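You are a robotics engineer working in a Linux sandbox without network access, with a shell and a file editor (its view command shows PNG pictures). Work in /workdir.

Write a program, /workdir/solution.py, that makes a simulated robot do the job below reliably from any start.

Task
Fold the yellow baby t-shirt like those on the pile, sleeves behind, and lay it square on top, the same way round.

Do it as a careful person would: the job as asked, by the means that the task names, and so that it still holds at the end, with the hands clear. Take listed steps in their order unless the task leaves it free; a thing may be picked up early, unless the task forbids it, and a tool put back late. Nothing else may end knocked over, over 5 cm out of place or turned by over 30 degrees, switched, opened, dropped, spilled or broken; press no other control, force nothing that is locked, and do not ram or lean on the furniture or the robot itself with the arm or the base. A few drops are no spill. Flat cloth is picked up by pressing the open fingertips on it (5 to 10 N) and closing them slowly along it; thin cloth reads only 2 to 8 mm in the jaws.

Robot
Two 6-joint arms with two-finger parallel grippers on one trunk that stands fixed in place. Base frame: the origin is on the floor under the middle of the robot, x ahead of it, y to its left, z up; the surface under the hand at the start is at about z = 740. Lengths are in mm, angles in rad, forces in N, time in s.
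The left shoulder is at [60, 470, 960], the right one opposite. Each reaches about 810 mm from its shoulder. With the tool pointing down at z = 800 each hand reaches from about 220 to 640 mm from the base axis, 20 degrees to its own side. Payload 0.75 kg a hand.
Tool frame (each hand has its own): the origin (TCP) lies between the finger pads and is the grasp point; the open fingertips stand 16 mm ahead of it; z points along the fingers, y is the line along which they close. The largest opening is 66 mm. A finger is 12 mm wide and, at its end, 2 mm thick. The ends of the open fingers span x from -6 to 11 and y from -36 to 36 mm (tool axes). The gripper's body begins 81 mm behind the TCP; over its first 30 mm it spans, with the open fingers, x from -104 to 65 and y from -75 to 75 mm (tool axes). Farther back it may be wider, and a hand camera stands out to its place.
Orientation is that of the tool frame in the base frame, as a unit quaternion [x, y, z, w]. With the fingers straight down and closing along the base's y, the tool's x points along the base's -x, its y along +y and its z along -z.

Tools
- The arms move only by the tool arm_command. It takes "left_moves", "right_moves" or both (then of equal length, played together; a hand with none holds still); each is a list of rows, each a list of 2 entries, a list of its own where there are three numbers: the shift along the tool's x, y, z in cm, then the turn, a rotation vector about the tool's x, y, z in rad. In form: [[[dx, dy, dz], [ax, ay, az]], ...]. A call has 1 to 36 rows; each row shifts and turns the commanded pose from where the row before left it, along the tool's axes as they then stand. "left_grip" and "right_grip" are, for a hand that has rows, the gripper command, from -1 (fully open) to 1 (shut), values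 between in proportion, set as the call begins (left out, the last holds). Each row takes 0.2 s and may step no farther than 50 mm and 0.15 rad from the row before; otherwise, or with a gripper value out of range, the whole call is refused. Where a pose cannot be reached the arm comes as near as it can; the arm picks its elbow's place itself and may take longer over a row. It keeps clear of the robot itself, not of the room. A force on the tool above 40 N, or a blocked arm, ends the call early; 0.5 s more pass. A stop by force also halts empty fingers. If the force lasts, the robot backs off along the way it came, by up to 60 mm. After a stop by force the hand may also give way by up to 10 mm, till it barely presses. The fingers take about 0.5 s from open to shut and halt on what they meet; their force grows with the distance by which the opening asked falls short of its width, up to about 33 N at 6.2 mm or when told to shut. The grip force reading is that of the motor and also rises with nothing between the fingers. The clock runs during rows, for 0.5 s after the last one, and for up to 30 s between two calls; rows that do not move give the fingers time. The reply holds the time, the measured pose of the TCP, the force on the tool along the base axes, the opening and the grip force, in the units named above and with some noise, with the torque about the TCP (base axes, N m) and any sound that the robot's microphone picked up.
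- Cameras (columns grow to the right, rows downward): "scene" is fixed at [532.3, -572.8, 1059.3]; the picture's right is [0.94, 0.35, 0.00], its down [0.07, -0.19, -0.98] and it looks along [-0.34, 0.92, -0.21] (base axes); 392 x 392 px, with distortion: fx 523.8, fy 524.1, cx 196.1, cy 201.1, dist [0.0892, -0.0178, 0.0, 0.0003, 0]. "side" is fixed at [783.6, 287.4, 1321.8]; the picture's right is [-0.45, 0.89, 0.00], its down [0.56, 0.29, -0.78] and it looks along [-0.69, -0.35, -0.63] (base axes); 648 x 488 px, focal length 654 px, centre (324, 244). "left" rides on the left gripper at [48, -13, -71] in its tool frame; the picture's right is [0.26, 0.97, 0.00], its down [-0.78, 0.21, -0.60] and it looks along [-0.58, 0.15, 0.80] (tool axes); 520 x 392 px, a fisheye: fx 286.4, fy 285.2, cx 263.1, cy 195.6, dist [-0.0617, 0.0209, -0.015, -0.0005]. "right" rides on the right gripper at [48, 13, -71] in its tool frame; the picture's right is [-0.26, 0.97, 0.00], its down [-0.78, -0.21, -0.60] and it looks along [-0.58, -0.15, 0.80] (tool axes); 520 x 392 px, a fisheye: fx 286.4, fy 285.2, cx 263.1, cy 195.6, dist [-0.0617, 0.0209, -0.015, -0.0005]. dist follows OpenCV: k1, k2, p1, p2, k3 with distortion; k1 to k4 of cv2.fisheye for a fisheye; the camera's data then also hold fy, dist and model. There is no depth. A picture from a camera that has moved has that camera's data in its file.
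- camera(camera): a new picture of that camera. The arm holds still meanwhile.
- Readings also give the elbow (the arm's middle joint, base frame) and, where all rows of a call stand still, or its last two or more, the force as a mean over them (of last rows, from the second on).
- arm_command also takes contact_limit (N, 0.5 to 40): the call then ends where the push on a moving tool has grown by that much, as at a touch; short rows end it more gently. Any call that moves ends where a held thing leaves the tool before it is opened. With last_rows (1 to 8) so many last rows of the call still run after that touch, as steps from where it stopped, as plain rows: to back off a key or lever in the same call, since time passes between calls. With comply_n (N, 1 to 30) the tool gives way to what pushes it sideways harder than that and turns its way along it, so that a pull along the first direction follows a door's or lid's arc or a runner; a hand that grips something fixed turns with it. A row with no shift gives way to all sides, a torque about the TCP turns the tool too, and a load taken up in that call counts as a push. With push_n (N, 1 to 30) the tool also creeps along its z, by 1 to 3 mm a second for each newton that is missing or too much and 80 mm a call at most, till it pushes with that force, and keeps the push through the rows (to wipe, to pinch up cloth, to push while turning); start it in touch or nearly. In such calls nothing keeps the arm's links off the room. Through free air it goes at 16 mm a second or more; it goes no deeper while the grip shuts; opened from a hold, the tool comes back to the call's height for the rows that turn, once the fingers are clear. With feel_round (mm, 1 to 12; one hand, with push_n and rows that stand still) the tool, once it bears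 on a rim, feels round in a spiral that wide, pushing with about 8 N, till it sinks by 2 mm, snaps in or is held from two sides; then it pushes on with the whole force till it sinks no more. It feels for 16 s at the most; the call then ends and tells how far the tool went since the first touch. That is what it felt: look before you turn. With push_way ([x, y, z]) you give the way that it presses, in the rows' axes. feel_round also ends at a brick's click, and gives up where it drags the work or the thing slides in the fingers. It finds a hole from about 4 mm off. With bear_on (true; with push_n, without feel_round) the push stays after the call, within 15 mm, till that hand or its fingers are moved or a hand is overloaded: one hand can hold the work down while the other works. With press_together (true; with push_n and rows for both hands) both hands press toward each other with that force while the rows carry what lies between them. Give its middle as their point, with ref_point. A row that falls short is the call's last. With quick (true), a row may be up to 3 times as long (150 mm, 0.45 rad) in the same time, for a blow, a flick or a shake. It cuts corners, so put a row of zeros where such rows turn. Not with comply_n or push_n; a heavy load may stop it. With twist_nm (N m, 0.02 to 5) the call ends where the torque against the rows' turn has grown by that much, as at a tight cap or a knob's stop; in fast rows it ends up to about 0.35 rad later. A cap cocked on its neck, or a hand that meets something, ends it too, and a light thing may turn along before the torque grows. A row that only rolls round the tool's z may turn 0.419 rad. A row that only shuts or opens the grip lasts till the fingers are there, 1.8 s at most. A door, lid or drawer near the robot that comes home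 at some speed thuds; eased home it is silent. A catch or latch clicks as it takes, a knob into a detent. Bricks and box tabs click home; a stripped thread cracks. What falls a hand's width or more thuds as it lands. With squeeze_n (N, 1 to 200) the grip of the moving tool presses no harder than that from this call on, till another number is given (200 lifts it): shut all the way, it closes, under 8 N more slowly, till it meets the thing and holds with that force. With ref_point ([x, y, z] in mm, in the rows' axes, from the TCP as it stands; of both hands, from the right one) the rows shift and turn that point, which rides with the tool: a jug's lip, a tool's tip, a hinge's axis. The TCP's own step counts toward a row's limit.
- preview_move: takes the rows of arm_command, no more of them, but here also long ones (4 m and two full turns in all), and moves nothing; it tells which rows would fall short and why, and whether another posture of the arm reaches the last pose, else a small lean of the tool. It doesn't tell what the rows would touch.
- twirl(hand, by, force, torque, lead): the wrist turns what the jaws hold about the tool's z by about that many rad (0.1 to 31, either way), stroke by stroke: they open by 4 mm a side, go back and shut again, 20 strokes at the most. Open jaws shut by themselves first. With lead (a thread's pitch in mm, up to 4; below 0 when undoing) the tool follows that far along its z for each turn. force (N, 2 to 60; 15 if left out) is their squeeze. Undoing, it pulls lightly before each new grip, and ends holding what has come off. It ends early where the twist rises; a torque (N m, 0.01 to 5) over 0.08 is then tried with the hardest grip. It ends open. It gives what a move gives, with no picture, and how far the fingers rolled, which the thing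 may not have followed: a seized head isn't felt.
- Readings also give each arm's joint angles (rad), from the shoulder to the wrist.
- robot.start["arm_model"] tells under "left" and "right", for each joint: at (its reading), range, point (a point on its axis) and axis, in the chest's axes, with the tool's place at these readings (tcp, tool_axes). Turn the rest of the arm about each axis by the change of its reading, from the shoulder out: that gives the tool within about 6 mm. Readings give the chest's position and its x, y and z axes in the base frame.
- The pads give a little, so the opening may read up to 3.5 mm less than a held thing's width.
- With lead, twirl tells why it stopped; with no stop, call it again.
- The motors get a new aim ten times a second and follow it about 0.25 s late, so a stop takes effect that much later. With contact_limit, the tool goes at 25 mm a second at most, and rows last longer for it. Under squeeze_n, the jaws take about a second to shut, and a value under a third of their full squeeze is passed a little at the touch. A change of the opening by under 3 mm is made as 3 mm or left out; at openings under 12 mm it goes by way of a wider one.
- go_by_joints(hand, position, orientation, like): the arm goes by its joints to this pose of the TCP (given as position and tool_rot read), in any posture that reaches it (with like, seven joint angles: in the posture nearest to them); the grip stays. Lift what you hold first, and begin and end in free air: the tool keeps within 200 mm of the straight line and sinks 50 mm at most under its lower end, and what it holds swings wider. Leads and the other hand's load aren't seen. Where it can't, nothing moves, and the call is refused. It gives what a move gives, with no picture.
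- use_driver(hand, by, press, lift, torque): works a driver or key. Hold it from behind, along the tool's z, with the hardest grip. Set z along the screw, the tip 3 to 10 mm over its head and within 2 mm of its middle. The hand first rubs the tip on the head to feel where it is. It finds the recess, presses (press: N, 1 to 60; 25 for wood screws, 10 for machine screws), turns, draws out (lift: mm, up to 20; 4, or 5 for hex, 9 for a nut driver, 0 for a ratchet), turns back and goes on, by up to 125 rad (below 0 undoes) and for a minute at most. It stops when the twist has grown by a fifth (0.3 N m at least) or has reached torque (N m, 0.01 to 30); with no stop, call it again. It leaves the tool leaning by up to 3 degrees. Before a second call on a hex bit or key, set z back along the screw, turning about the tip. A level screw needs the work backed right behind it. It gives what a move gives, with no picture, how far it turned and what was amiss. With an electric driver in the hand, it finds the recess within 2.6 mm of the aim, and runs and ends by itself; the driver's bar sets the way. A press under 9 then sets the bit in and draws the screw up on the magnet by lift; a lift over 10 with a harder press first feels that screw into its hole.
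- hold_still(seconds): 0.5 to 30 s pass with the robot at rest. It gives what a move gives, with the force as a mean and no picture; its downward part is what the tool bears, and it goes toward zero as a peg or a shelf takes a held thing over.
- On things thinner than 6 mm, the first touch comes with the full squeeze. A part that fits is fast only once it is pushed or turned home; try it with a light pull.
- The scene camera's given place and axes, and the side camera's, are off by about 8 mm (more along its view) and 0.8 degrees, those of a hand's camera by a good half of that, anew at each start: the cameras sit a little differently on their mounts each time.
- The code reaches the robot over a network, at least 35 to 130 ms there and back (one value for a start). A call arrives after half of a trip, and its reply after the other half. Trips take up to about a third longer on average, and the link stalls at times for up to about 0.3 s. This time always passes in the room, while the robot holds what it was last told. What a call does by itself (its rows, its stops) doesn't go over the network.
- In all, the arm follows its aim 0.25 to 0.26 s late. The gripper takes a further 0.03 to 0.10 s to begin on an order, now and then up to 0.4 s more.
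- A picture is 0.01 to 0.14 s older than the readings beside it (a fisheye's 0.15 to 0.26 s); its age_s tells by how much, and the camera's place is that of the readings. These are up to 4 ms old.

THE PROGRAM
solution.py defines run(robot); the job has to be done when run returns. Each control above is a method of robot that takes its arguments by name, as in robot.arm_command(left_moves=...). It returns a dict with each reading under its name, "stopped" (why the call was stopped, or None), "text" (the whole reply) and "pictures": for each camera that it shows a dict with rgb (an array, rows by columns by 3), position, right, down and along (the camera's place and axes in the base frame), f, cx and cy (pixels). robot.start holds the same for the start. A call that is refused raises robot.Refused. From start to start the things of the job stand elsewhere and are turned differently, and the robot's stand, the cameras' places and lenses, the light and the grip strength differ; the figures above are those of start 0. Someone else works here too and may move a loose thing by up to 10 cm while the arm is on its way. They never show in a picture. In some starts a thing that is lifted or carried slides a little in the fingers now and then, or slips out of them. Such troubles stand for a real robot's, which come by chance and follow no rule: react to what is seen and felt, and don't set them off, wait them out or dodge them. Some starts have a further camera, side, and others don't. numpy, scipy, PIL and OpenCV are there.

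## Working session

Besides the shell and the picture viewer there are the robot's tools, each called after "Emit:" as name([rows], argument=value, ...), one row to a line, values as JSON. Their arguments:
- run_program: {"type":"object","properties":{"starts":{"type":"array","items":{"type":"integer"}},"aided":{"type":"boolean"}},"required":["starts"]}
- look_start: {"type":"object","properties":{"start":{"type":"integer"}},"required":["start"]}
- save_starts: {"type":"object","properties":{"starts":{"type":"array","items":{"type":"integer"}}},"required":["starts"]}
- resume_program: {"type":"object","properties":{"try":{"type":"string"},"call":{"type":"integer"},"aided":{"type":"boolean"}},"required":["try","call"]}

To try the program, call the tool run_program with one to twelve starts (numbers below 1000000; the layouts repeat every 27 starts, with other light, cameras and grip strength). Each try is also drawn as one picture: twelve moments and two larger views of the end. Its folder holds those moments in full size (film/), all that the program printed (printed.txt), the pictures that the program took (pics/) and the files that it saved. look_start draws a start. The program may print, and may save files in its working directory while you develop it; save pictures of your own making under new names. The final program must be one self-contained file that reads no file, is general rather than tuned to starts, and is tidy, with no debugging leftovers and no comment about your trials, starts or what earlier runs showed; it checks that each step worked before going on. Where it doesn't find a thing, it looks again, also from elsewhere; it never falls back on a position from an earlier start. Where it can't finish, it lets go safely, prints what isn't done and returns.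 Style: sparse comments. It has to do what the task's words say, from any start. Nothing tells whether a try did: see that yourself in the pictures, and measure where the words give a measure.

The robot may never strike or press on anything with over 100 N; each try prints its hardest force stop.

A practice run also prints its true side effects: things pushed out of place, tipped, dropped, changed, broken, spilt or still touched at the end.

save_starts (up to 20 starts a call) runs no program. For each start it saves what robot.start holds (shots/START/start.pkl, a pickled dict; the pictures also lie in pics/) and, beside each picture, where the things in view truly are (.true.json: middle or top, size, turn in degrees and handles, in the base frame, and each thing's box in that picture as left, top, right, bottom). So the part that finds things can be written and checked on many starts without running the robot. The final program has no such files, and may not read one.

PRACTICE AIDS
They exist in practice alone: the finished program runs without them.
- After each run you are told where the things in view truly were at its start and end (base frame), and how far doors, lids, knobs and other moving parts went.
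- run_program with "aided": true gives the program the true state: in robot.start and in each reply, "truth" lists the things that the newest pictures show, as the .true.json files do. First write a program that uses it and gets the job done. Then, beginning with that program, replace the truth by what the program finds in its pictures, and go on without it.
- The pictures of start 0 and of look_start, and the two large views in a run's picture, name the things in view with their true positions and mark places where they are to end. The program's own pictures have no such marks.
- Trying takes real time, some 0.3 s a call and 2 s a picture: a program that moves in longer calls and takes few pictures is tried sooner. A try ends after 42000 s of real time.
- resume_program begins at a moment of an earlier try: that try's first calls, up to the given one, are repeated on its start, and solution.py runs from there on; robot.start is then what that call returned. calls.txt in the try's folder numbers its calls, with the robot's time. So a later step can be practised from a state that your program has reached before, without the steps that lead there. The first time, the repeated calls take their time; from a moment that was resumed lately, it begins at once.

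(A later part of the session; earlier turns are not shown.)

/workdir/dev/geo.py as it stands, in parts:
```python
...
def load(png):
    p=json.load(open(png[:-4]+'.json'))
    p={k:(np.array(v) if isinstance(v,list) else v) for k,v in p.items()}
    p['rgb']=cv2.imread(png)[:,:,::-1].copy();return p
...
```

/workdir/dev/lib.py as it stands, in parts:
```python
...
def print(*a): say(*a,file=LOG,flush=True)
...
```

View /workdir/dev/v.png

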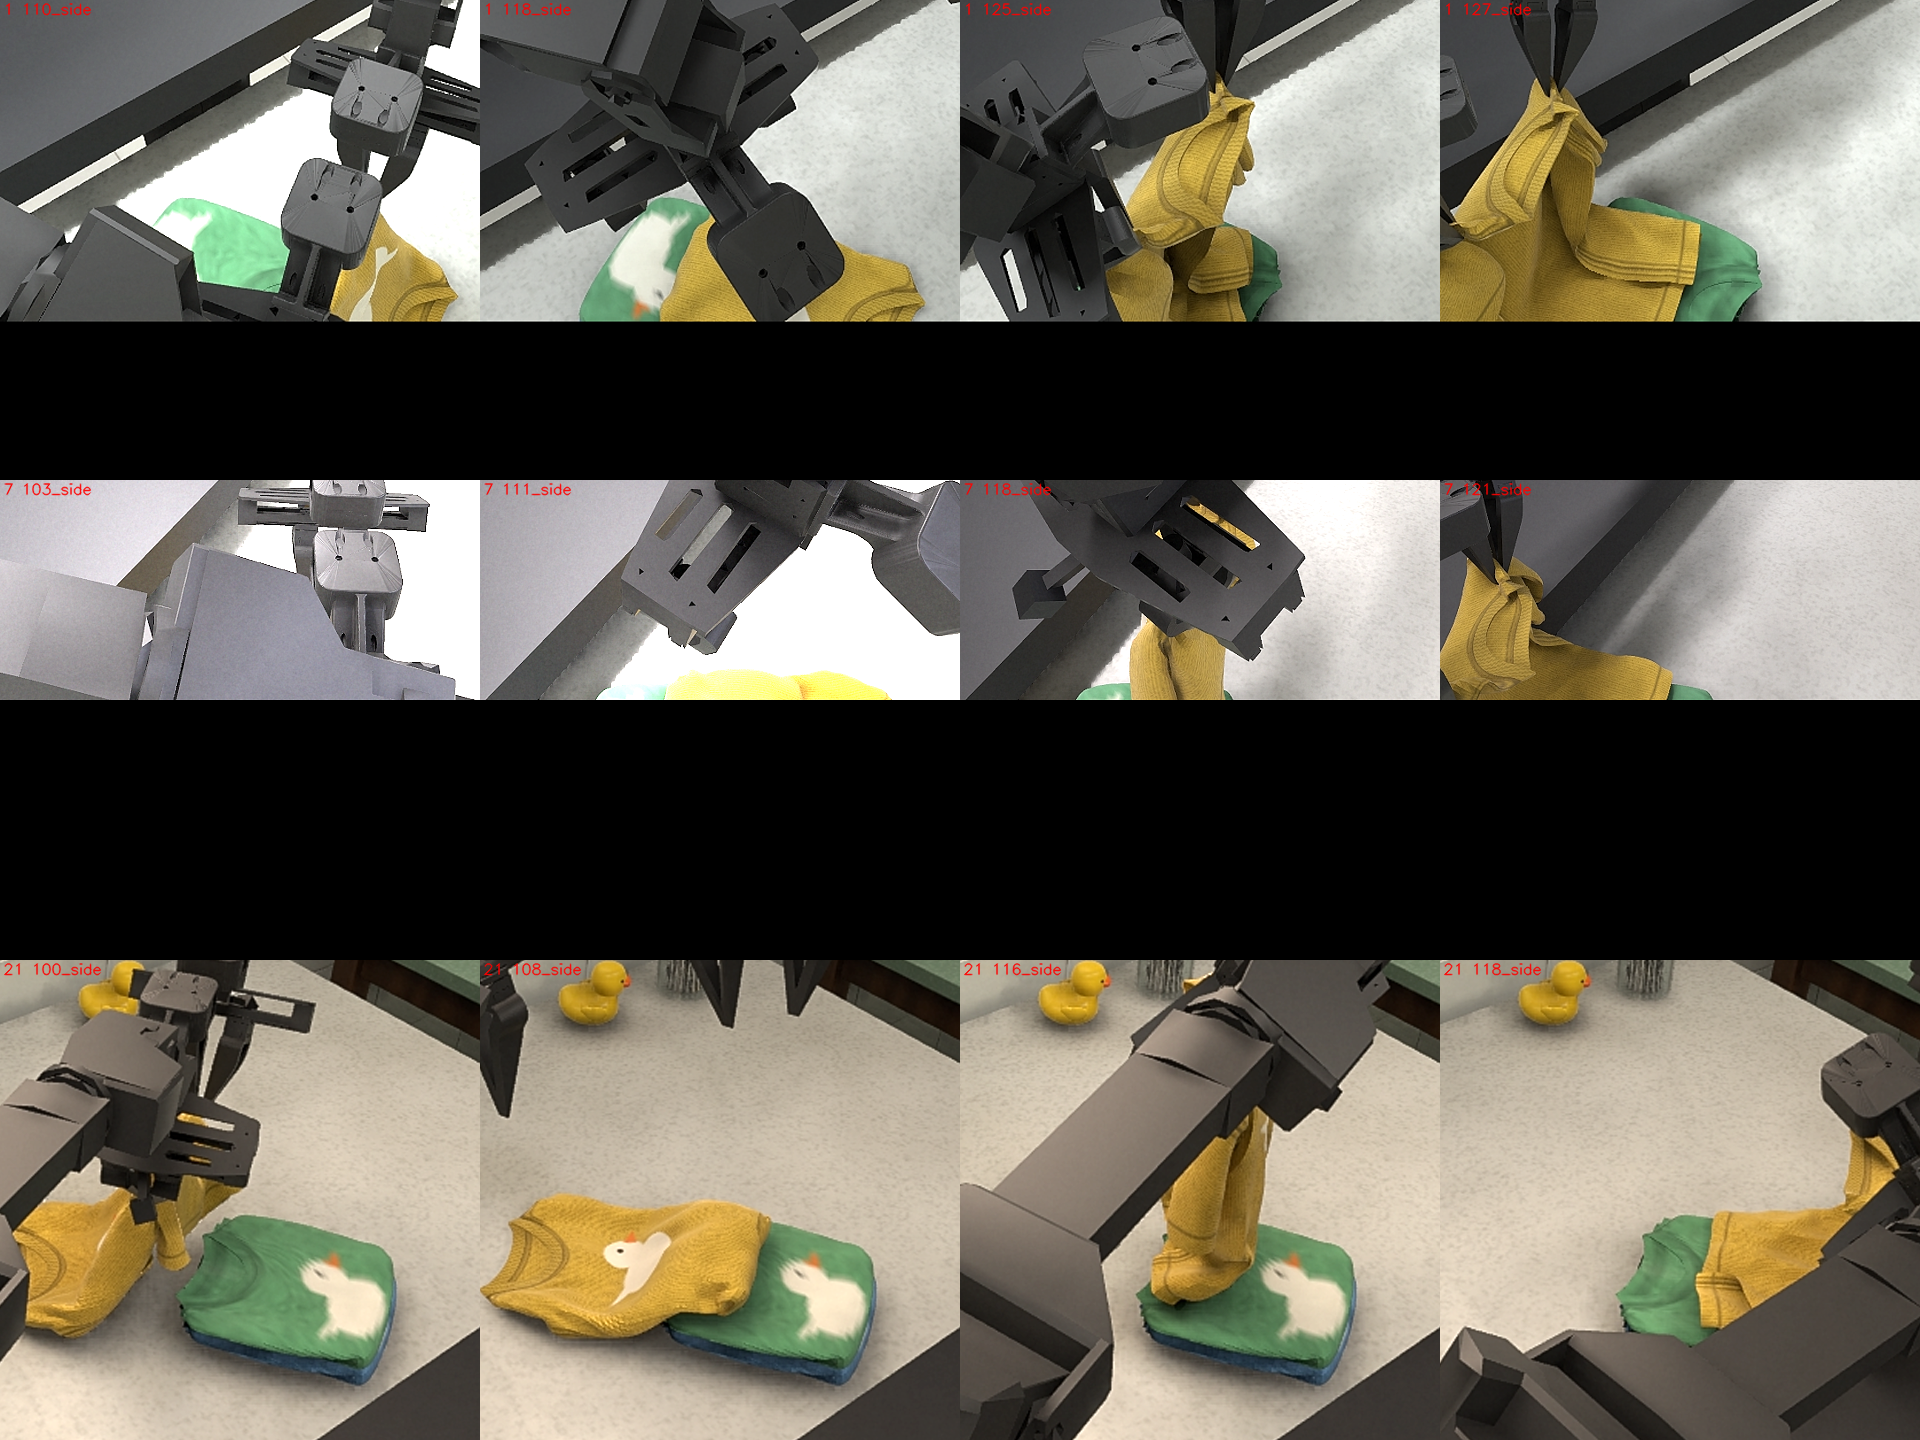

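```bash
cd /workdir; ls -lt dev/e*.py dev/c*.py | awk '{print $8,$9}' | tr '\n' ' '; echo; for f in e7 e8 e9; do echo "=== $f"; cut -c1-220 dev/$f.py | head -50; done
```

```text
01:17 dev/crop.py 00:31 dev/c7.py 00:30 dev/c6.py 00:26 dev/c5.py 00:25 dev/c4.py 00:24 dev/c3.py 00:24 dev/c2.py 00:23 dev/c1.py 00:18 dev/e9.py 22:46 dev/e8.py 22:22 dev/e7.py 22:09 dev/e6.py 21:50 dev/e5.py 21:40 dev/e4.py 21:39 dev/e3.py 21:24 dev/e2.py 21:18 dev/e1.py 
=== e7
def pinchtest(b,sets):
    P,a=frame(shirt(b));res=[]
    for j,(pre,force,how) in enumerate(sets):
        sg=1 if j%2 else -1;w=73-(j//2%3)*25
        far='left' if sg>0 else 'right';near=OTHER[far]
        at=lambda z:{far:(P(300-(j//6%2)*25,sg*w,z),ori(a-20*sg,25)),near:(P(36+(j//6%2)*25,sg*w,z),ori(a+25*sg,5))}
        b.go(grip=pre,step=45,**at(90));b.go(**at(8))
        hs=list(at(0));way=np.mean([b.cmd[h][1].inv().apply([0,0,-1]) for h in hs],0).tolist()
        b.call('push',**{h+'_moves':[ZERO]*10 for h in hs},push_n=force,push_way=way)
        if how=='fast': b.grip(hs,1,1)
        if how=='slow': b.grip(hs,1,1,squeeze_n=5);b.grip(hs,1,2,squeeze_n=200)
        if how=='steps':
            for g in np.linspace(pre,1,5)[1:]: b.grip(hs,float(g),1)
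        if how=='push': b.grip(hs,1,6,push_n=force,push_way=way)
        res.append((pre,force,how,sg,b.r[far+'_opening'],b.r[near+'_opening']))
        b.grip(hs,pre,1)
        for h in hs: b.cmd[h]=(A(*b.cmd[h][0][:2],b.tip(h)[0][2]-10),b.cmd[h][1])
        b.go(step=45,**at(90))
        b.go(step=45,left=(A(400,200,850),ori(0,15)),right=(A(400,-200,850),ori(0,15)))
    for r in res: print(r)
def run(robot):
    b=Bot(robot);i=sid(robot)
    upA=[(25,70),(85,130),(120,140)];layA=[(65,95),(10,45),(-12,5)]
    upB=[(25,70),(85,135),(105,150)];layB=[(40,100),(-5,45),(-20,5)]
    if i==281: sfold(b,*folds(b,upA,layA,pre=-0.1,untwist=1),'u')
    if i==335: sfold(b,*folds(b,upB,layB,pre=-0.1,untwist=1),'v',w=76,ug=320)
    if i==470: sfold(b,*folds(b,upA,layA,pre=-0.25,untwist=1,u0=24),'u',w=62,ug=318,pre=-0.5)
    if i==200: half(b,*folds(b,upB,layB,pre=-0.25,untwist=1,u0=24),w=70,pre=-0.3)
    if i==497: pinchtest(b,[(0,6,h) for h in ('fast','fast','slow','slow','push','push')])
    if i==551: pinchtest(b,[(-0.3,6,h) for h in ('fast','fast','slow','slow','steps','steps')])
    if i==173: pinchtest(b,[(0,10,h) for h in ('fast','fast','slow','slow','steps','steps')])
    if i==443: pinchtest(b,[(0,3.5,h) for h in ('fast','fast','slow','slow','steps','steps')])
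=== e8
def flip(b,u=316,w=112,pre=-0.2):
    P,a=frame(shirt(b))
    grab(b,lambda z:{h:(P(u,SG[h]*w,z),ori(a-15*SG[h],25)) for h in SH},pre)
    at=lambda x,z,p,dw=-6:{h:(A(x,SG[h]*(w+dw),TZ+z),ori(0,p)) for h in SH}
    b.go('lift',step=30,**seq([at(520,100,25),at(470,250,30),at(500,350,50),at(590,345,70)]));b.pic('side','scene')
    b.go('lay',step=20,**seq([at(570,300,65),at(480,220,45),at(370,120,20),at(290,45,5),at(250,6,0)]));b.pic('side')
    b.grip(['left','right'],0.1,1);b.go('up',**at(260,80,0))
    return view(b)
def over(b,h,p,q,R,top,pre=-0.2):
    grab(b,lambda z:{h:(p+A(0,0,z),R)},pre,pic=False)
    b.go('over',step=20,**{h:[(p+(q-p)*f+A(0,0,z),R) for f,z in [(0.08,0.45*top),(0.3,0.85*top),(0.55,top),(0.85,0.7*top),(1,14)]]})
    b.grip([h],0.1,1);b.go('up',**{h:(q+A(0,0,80),R)});b.go(step=45,**{h:(A(330,SG[h]*300,900),ori(0,5))})
def classic(b,**k):
    t=flip(b,**k)
    c=np.array(t['own_corners']);n=A(*t['neck']);hm=(c[0]+c[1])/2;d=hm-n;a=np.degrees(np.arctan2(d[1],d[0]));P=mk(hm,a)
    U=P(1,0)-P(0,0);V=P(0,1)-P(0,0)
    for h,i in (('left',3),('right',2)):
        s=SG[h];tip=c[i];uv=A((tip-P(0,0))@U,(tip-P(0,0))@V);say('tip',uv.round(),end=' ')
        p=P(uv[0]+22,uv[1]-s*28);q=P(uv[0]+22,s*(2*80+12)-(uv[1]-s*28))
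        over(b,h,p,q,ori(a,12),75)
    view(b)
    at=lambda v,z:{h:(P(-45,SG[h]*v,z),ori(a,25)) for h in SH}
    for h in SH: over(b,h,P(-40,SG[h]*122),P(-40,SG[h]*48),ori(a,25),40,pre=0)
    view(b)
    at=across(P,a,-320,62)
    grab(b,lambda z:at(0,z+4),-0.6,force=7)
    b.go('lift',step=20,**seq([at(*q) for q in [(15,60),(70,120),(150,145)]]));b.pic('side')
    b.go('lay',step=20,**seq([at(*q) for q in [(230,120),(285,65),(300,25)]]))
    b.grip(['left','right'],0,1);b.go('up',**at(305,80,25))
    view(b)
def run(robot):
    b=Bot(robot);i=sid(robot)
    if i==281: P,a=sides(b);tuck(b,P,a);roll(b,P,a,65)
    if i==470: P,a=sides(b);tuck(b,P,a,u=72,w=66,pre=-0.5);roll(b,P,a,72,u=182,w=66,pre=-0.5,h=60)
    if i==200: P,a=sides(b);tuck(b,P,a,u=70,w=52,pre=-0.6);roll(b,P,a,70,u=180,w=52,pre=-1,h=75)
    if i==335: classic(b)
    if i==497: classic(b,u=305,w=138)
=== e9
def run(robot):
    b=Bot(robot);P,a=frame(shirt(b)) if any(t['name']=='baby t-shirt' for t in b.r['truth']) else (mk((240,0),0),0)
    data=[];rng=np.random.default_rng(1)
    def shot(h,tag):
        r=robot.camera(camera=h)
        data.append(dict(h=h,tag=tag,q=b.r[h+'_joint angles'],pos=b.r[h+'_position'],rot=b.r[h+'_tool_rot'],op=b.r[h+'_opening'],pic=r['pictures'][h],truth=r['truth']))
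    for h in SH: shot(h,'start')
    for h in SH:
        s=SG[h];o=OTHER[h]
        b.go(step=45,**{o:(A(300,-s*380,980),ori(0,0)),h:(A(330,s*120,1000),ori(0,-10))})
        L=[(330,120,1040,0,-15),(400,60,1040,0,-25),(450,120,1020,-10,-25),(300,20,1020,0,-5),(380,200,1020,-50,-10),(400,170,1000,-90,-15),(480,200,1000,-100,-10),(300,130,980,-60,0),
           (330,120,1040,0,-15),(290,60,900,0,0),(290,-40,900,20,0),(300,100,860,-90,20),(420,100,880,-90,15),(540,100,860,-90,25),(500,80,860,-15,20),(500,0,860,-15,30),(540,80,800,-20,25),(280,-60,800,25,5),(330,120,10
        if h=='right': L+=[(380,380,980,0,-15),(380,250,980,-60,-10),(400,500,950,-70,-5)]
        for j,(x,y,z,yaw,p) in enumerate(L):
            b.go(step=45,**{h:(A(x,s*y,z),ori(s*yaw,p))});b.grip([h],-1,2);shot(h,j)
    pickle.dump(dict(data=data,model=robot.start['arm_model']),open('cal.pkl','wb'))
```

```bash
cd /workdir; grep -n -A14 '^def half' dev/base*.py dev/e*.py | cut -c1-200 | head -40; grep -n -A16 '^def carry\|^def one' dev/base*.py dev/e*.py | cut -c1-200 | head -40; for d in 012_start200 013_start335 013_start497 011_start470 011_start497 011_start551; do echo $d $(ls runs/$d/pics | grep -E 'png' | tr '\n' ' '); done
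```

```text
dev/base5.py:27:def half(b,P,a,um=165,w=56,pre=-0.1):
dev/base5.py-28-    def at(du,z): return {h:(P(um+du,SG[h]*w,z),ori(a-90*SG[h],25)) for h in SH}
dev/base5.py-29-    grab(b,lambda z:at(0,z+4),pre,force=7)
dev/base5.py-30-    b.go('lift',step=25,**seq([at(*q) for q in [(30,80),(90,150),(140,175)]]))
dev/base5.py-31-    b.pic('side','scene','left','right')
dev/base5.py-32-    b.go('lay',step=20,**seq([at(*q) for q in [(50,75),(0,35),(-45,10)]]))
dev/base5.py-33-    b.pic('side','left','right')
dev/base5.py-34-    b.grip(['left','right'],0,1)
dev/base5.py-35-    b.go('up',**at(-60,80))
dev/base5.py-36-    return view(b)
--
dev/e5.py:20:def half(b,P,a,um=165,w=56,pre=-0.1):
dev/e5.py-21-    def at(du,z): return {h:(P(um+du,SG[h]*w,z),ori(a-90*SG[h],25)) for h in SH}
dev/e5.py-22-    grab(b,lambda z:at(0,z+4),pre,force=7)
dev/e5.py-23-    b.go('lift',step=25,**seq([at(*q) for q in [(30,80),(90,150),(140,175)]]))
dev/e5.py-24-    b.pic('side','scene','left','right')
dev/e5.py-25-    b.go('lay',step=20,**seq([at(*q) for q in [(50,75),(0,35),(-45,10)]]))
dev/e5.py-26-    b.pic('side','left','right')
dev/e5.py-27-    b.grip(['left','right'],0,1)
dev/e5.py-28-    b.go('up',**at(-60,80))
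dev/e5.py-29-    return view(b)
dev/e5.py-30-def folds(b,up,lay,**k):
dev/e5.py-31-    P,a=frame(shirt(b))
dev/e5.py-32-    t=under(b,P,a,-1,up,lay,**k)
dev/e5.py-33-    n=A(*t['neck']);c=A(*t['own_corners'][0]);d=n-c
dev/e5.py-34-    a=np.degrees(np.arctan2(d[1],d[0])+np.arctan2(134.5,341));Q=mk(c,a)
012_start200 000_left.png 000_right.png 000_scene.png 000_side.png 008_right.png 009_left.png 013_left.png 014_right.png 019_left.png 020_right.png 021_side.png 028_left.png 029_right.png 033_left.png 034_right.png 038_left.png 039_right.png 041_side.png 055_left.png 056_right.png 058_side.png 059_scene.png 060_left.png 061_right.png 063_side.png 064_left.png 065_right.png 070_left.png 071_right.png 072_side.png
013_start335 000_left.png 000_right.png 000_scene.png 000_side.png 008_left.png 009_right.png 011_side.png 012_scene.png 015_side.png 019_left.png 020_right.png 021_side.png
013_start497 000_left.png 000_right.png 000_scene.png 000_side.png 008_left.png 009_right.png 011_side.png 012_scene.png 015_side.png 019_left.png 020_right.png 021_side.png
011_start470 000_left.png 000_right.png 000_scene.png 000_side.png 008_right.png 009_left.png 013_left.png 014_right.png 019_left.png 020_right.png 021_side.png 028_left.png 029_right.png 033_left.png 034_right.png 039_left.png 040_right.png 041_side.png 049_left.png 050_right.png 052_side.png 053_scene.png 054_left.png 055_right.png 057_side.png 058_scene.png 060_side.png 061_scene.png 062_left.png 063_right.png 067_left.png 068_right.png 069_side.png
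011_start497 000_left.png 000_right.png 000_scene.png 000_side.png 001_side.png 007_right.png 010_side.png 012_side.png 015_side.png 017_side.png 018_right.png 020_side.png 026_right.png 030_side.png 032_side.png 034_side.png 036_side.png 037_right.png
011_start551 000_left.png 000_right.png 000_scene.png 000_side.png 001_side.png 006_right.png 007_side.png 009_side.png 011_side.png 014_side.png 020_right.png 023_side.png 025_side.png 028_side.png 030_side.png 031_right.png 033_side.png 039_right.png 043_side.png 045_side.png 047_side.png 049_side.png 050_right.png
```

View /workdir/runs/012_start200/film.png

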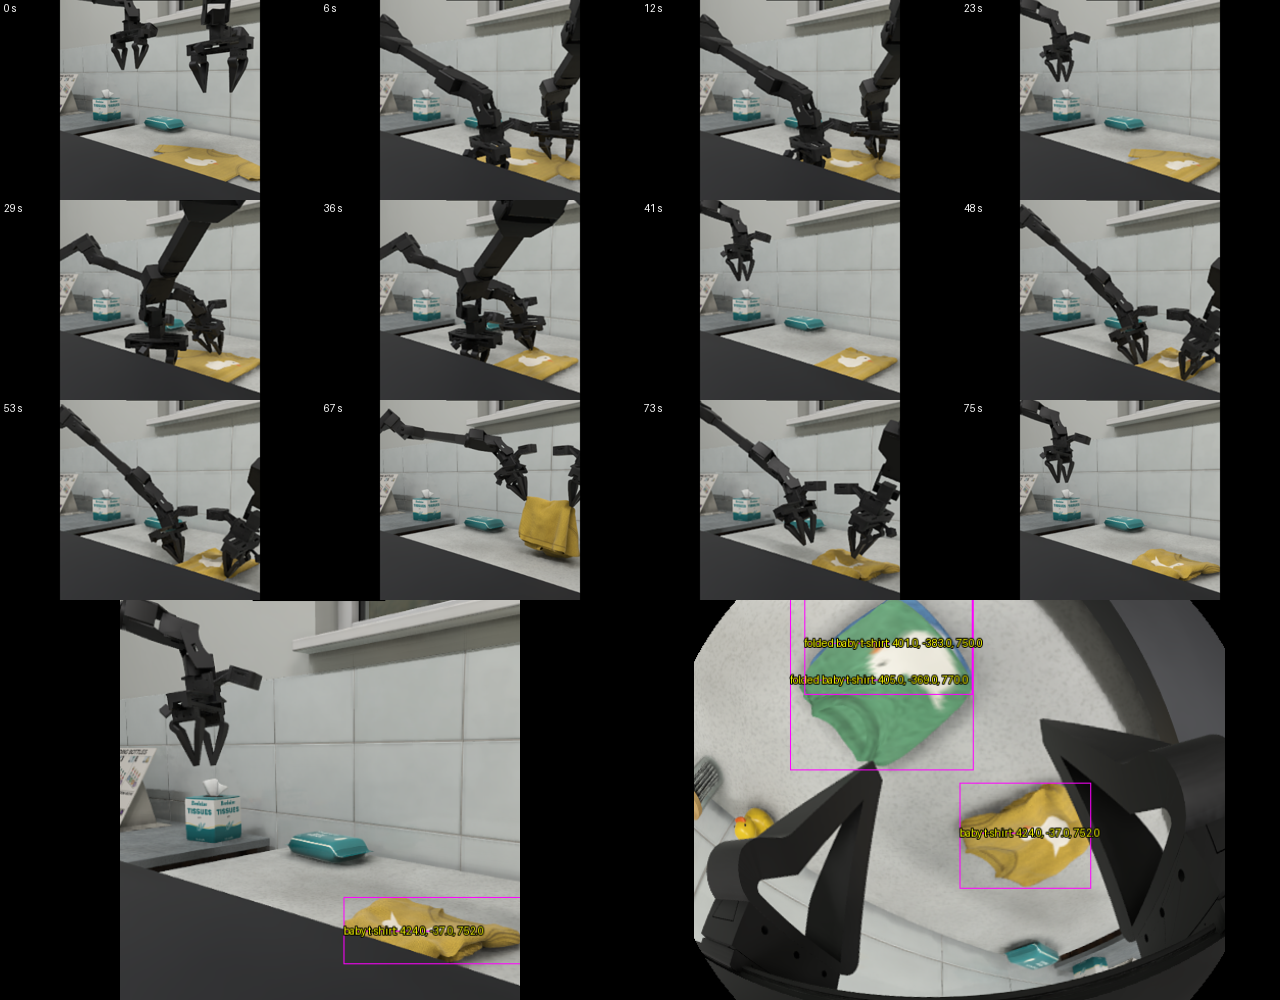

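```bash
cd /workdir; for s in 0 1 2 4 7 10 13 18 19 21 24; do echo "== $s: $(grep -E '^## (pile|push|stack)' runs/016_start$s/log.txt | cut -c4- | sed 's/pile 0...//; s/stack 0.../S/; s/push/→/' | tr '\n' ' ')"; done; for s in 4 18 19 24; do echo == $s; grep -E '^t=' runs/016_start$s/log.txt | grep -E 'stop|reach|block|left the|sound|thud' | cut -c1-330; done; python3 - <<'E'
import pickle
for i in range(27):
    st=pickle.load(open(f'shots/{i}/start.pkl','rb'));print(i,[round(x) for x in st['left_position']],[round(x) for x in st['right_position']],end=';')
E
```

```text
== 0:  <344 -357 36.3> → <347 -193 6.0> 90 30  <300 -197 18.6> → <327 -263 -18.0> -90 8.6  <309 -262 -13.5> → <347 -158 26.0> 90 11  <308 -179 29.5> → <337 -218 -6.0> -90 21  <326 -222 0.6> → <342 -163 22.0> 90 11  <322 -172 27.5> → <347 -203 10.0> -90 4.7  <341 -206 8.7> 
== 1:  <440 -338 -4.2> → <352 -170 26.0> 90 -30  <381 -156 31.8> → <392 -195 50.0> -90 0.59  <400 -184 47.2> → <362 -165 26.0> 90 0.91  <362 -167 32.8> → <440 -338 -4.2> -90 0.28 S <447 -346 6.1> 
== 2:  <335 -366 30.0> → <337 -123 22.0> 90 30  <273 -155 34.8> 
== 4:  <481 -352 19.0> → <352 -151 26.0> 90 -17  <368 -144 33.7> → <481 -352 19.0> -90 1.3 S <482 -349 22.3> 
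== 7:  <329 -272 -23.2> → <352 -138 26.0> 90 -11  <331 -147 26.2> → <329 -272 -23.2> -90 30 S <333 -280 -15.3> 
== 10:  <444 -460 14.0> → <352 -138 26.0> 90 3.1  <348 -148 32.0> 
== 13:  <475 -399 -8.8> → <352 -128 26.0> 90 -30  <357 -126 21.3> → <475 -399 -8.8> -90 -17 S <460 -398 -16.8> 
== 18:  <466 -306 25.9> → <352 -169 26.0> 90 -20  <373 -158 32.2> 
== 19:  <464 -369 -17.8> → <352 -115 26.0> 90 -30  <358 -107 18.6> → <464 -369 -17.8> -90 -21 S <451 -360 -19.6> 
== 21:  <390 -267 42.3> → <352 -170 26.0> 90 30  <334 -180 34.1> → <390 -267 42.3> -90 2.1 S <395 -272 43.7> 
== 24:  <348 -446 -4.6> → <352 -120 26.0> 90 9.1  <319 -139 29.9> → <347 -175 10.0> -90 7.5  <334 -178 9.9> → <342 -120 26.0> 90 17  <326 -130 30.8> → <352 -160 18.0> -90 0.40  <346 -163 14.2> → <347 -120 26.0> 90 9.7  <336 -127 30.6> → <348 -446 -4.6> -90 24 S <356 -455 4.0> 
== 4
t=94.8 n1  | l [376  85 740] e[0 0 0] 0.0 F[ 2 -2 -1] op 0.0 | r [366 -23 742] e[0 0 0] 0.0 F[-1  0  0] op 2.5 stopped in row 1 (left hand): the held thing left the tool; the commanded pose is now the measured one
== 18
t=122.6 n1  | l [347  67 740] e[0 0 0] 0.0 F[ 2 -2  0] op 0.0 | r [354 -41 740] e[0 0 0] 0.0 F[ 0 -2  5] op 0.0 stopped in row 1 (right hand): the held thing left the tool; the commanded pose is now the measured one
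== 19
t=140.0 n15  | l [387 116 785] e[0 0 0] 0.0 F[ 0 -2  1] op 0.0 | r [387   3 778] e[0 0 0] 0.0 F[ 0  0 -1] op 2.9 stopped in row 5 (left hand): the held thing left the tool; the commanded pose is now the measured one
== 24
t=191.8 n1  | l [365 111 741] e[0 0 0] 0.0 F[1 0 0] op 36.7 | r [383  -2 743] e[0 0 0] 0.0 F[ 0 -1  2] op 44.5 stopped in row 1 (left hand): the force on the tool passed its limit at 48 N (the readings are from after the stop); the commanded pose is now the measured one
t=203.3 n14  | l [383 109 775] e[0 0 0] 0.0 F[0 0 0] op 0.9 | r [373   0 768] e[0 0 0] 0.0 F[-2 -2  0] op 0.0 stopped in row 4 (right hand): the held thing left the tool; the commanded pose is now the measured one
0 [360, 213, 1048] [330, -123, 993];1 [277, 82, 1054] [314, -162, 1055];2 [261, 126, 1071] [390, -144, 967];3 [348, 60, 997] [417, -388, 990];4 [368, 247, 987] [329, -126, 993];5 [349, 52, 968] [454, -290, 995];6 [284, 57, 1069] [342, -240, 1021];7 [377, 346, 1030] [287, -18, 1054];8 [321, 151, 1032] [324, -140, 1032];9 [348, 56, 1019] [391, -276, 1000];10 [344, 77, 996] [366, -199, 1041];11 [417, 262, 1023] [343, -78, 996];12 [312, 168, 1041] [397, -122, 968];13 [382, 166, 974] [368, -196, 1020];14 [289, 7, 1070] [368, -375, 1031];15 [436, 268, 965] [274, -93, 1064];16 [283, 60, 1062] [396, -221, 985];17 [400, 117, 966] [367, -199, 1035];18 [352, 225, 1038] [330, -124, 1001];19 [342, 86, 978] [423, -291, 972];20 [342, 87, 1016] [427, -365, 1073];21 [338, 245, 1038] [349, -34, 978];22 [366, 270, 1075] [347, -52, 1011];23 [340, 244, 1062] [340, -90, 1015];24 [339, 97, 993] [344, -237, 1035];25 [386, 156, 971] [388, -150, 965];26 [314, 164, 1072] [320, -149, 1004];
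```

```bash
cd /workdir; for s in 0 1 2 4 7 10 13 18 19 21 24; do echo "$s: $(awk '/^## side2/{print;exit} /^##/{print}' runs/016_start$s/log.txt | cut -c4- | sed -E 's/calibration ([0-9.]+) (<[^>]*>).*/\1 \2/; s/bite //; s/([lr]):\[([0-9.]+) \[[^]]*\]\]/\1\2/g; s/slid/S/; s/side1/|/' | tr '\n' ' ')"; done
```

```text
0: 0.89 <282 63 0.8> r2.4 l3.8 S 0.66 <261 31 -1.0> r4.6 l5.1 | 0.83 <264 -8 0.9> [51 53 61 63 65] l4.6 r4.9 side2 <263 23 -0.8> [112 118 136 144 154] 
1: 0.88 <196 4 9.0> l3.5 r3.0 S 0.69 <271 45 -1.6> r4.1 l3.2 l3.5 | 0.77 <266 -2 3.1> [47 63 73 77 75] l5.1 r4.3 side2 <265 15 3.0> [118 130 150 158 158] 
2: 0.94 <220 -38 -0.6> l2.6 r3.4 S 0.72 <260 82 -7.6> r4.2 l3.9 | 0.61 <243 37 -4.4> [39 47 55 65 69] l4.9 r1.6 r1.8 r2.9 side2 <245 68 -6.9> [110 116 126 140 162] 
4: 0.87 <261 40 -2.7> r4.5 l5.9 | 0.77 <253 9 -1.1> [41 47 57 67 67] l5.3 r5.6 side2 <253 37 -3.5> [116 118 128 140 146] 
7: 0.76 <210 70 -0.4> l4.0 r3.5 S 0.70 <270 62 -5.0> r3.4 l3.8 r4.0 | 0.65 <255 23 -1.0> [49 57 69 75 77] l3.8 r3.4 r5.0 side2 <255 62 -4.6> [118 136 148 162 164] 
10: 0.95 <255 -151 11.8> l2.2 r3.3 S 0.69 <257 69 -5.6> r4.4 l5.5 | 0.74 <250 19 -1.3> [41 49 57 65 61] l4.0 r5.1 side2 <251 49 -1.8> [112 120 132 144 144] 
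13: 0.82 <267 -29 6.6> l2.5 r3.4 S 0.67 <261 81 -7.1> r3.6 l5.2 r4.8 | 0.68 <250 39 -4.1> [41 49 59 65 65] l3.8 r2.3 l3.6 r3.6 l4.4 r3.6 side2 <252 66 -5.0> [106 118 138 152 164] 
18: 0.86 <233 -28 16.1> l3.4 r2.9 S 0.67 <268 27 1.1> r4.3 l4.3 | 0.71 <260 -9 2.9> [41 55 63 69 73] l5.0 r4.8 side2 <259 11 2.0> [110 122 136 152 160] 
19: 0.95 <318 -107 4.2> l2.1 r3.1 S 0.67 <262 80 -7.6> r4.1 l5.0 | 0.64 <249 40 -3.5> [43 47 55 63 67] l5.0 r1.7 r4.1 side2 <251 72 -4.7> [106 116 126 138 144] 
21: 0.94 <287 115 2.5> r1.8 l3.1 S 0.78 <252 33 1.3> r4.2 l3.4 l4.2 | 0.85 <252 -20 6.5> [43 57 65 75 83] l4.4 r4.9 side2 <248 13 3.0> [112 128 146 162 158] 
24: 0.80 <285 -138 26.2> l2.9 r3.2 S 0.65 <261 75 -5.9> r4.2 l4.7 | 0.68 <251 33 -2.0> [41 45 55 63 65] l4.4 r0.00 r3.2 r3.6 side2 <253 69 -5.0> [108 112 124 134 138] 
```

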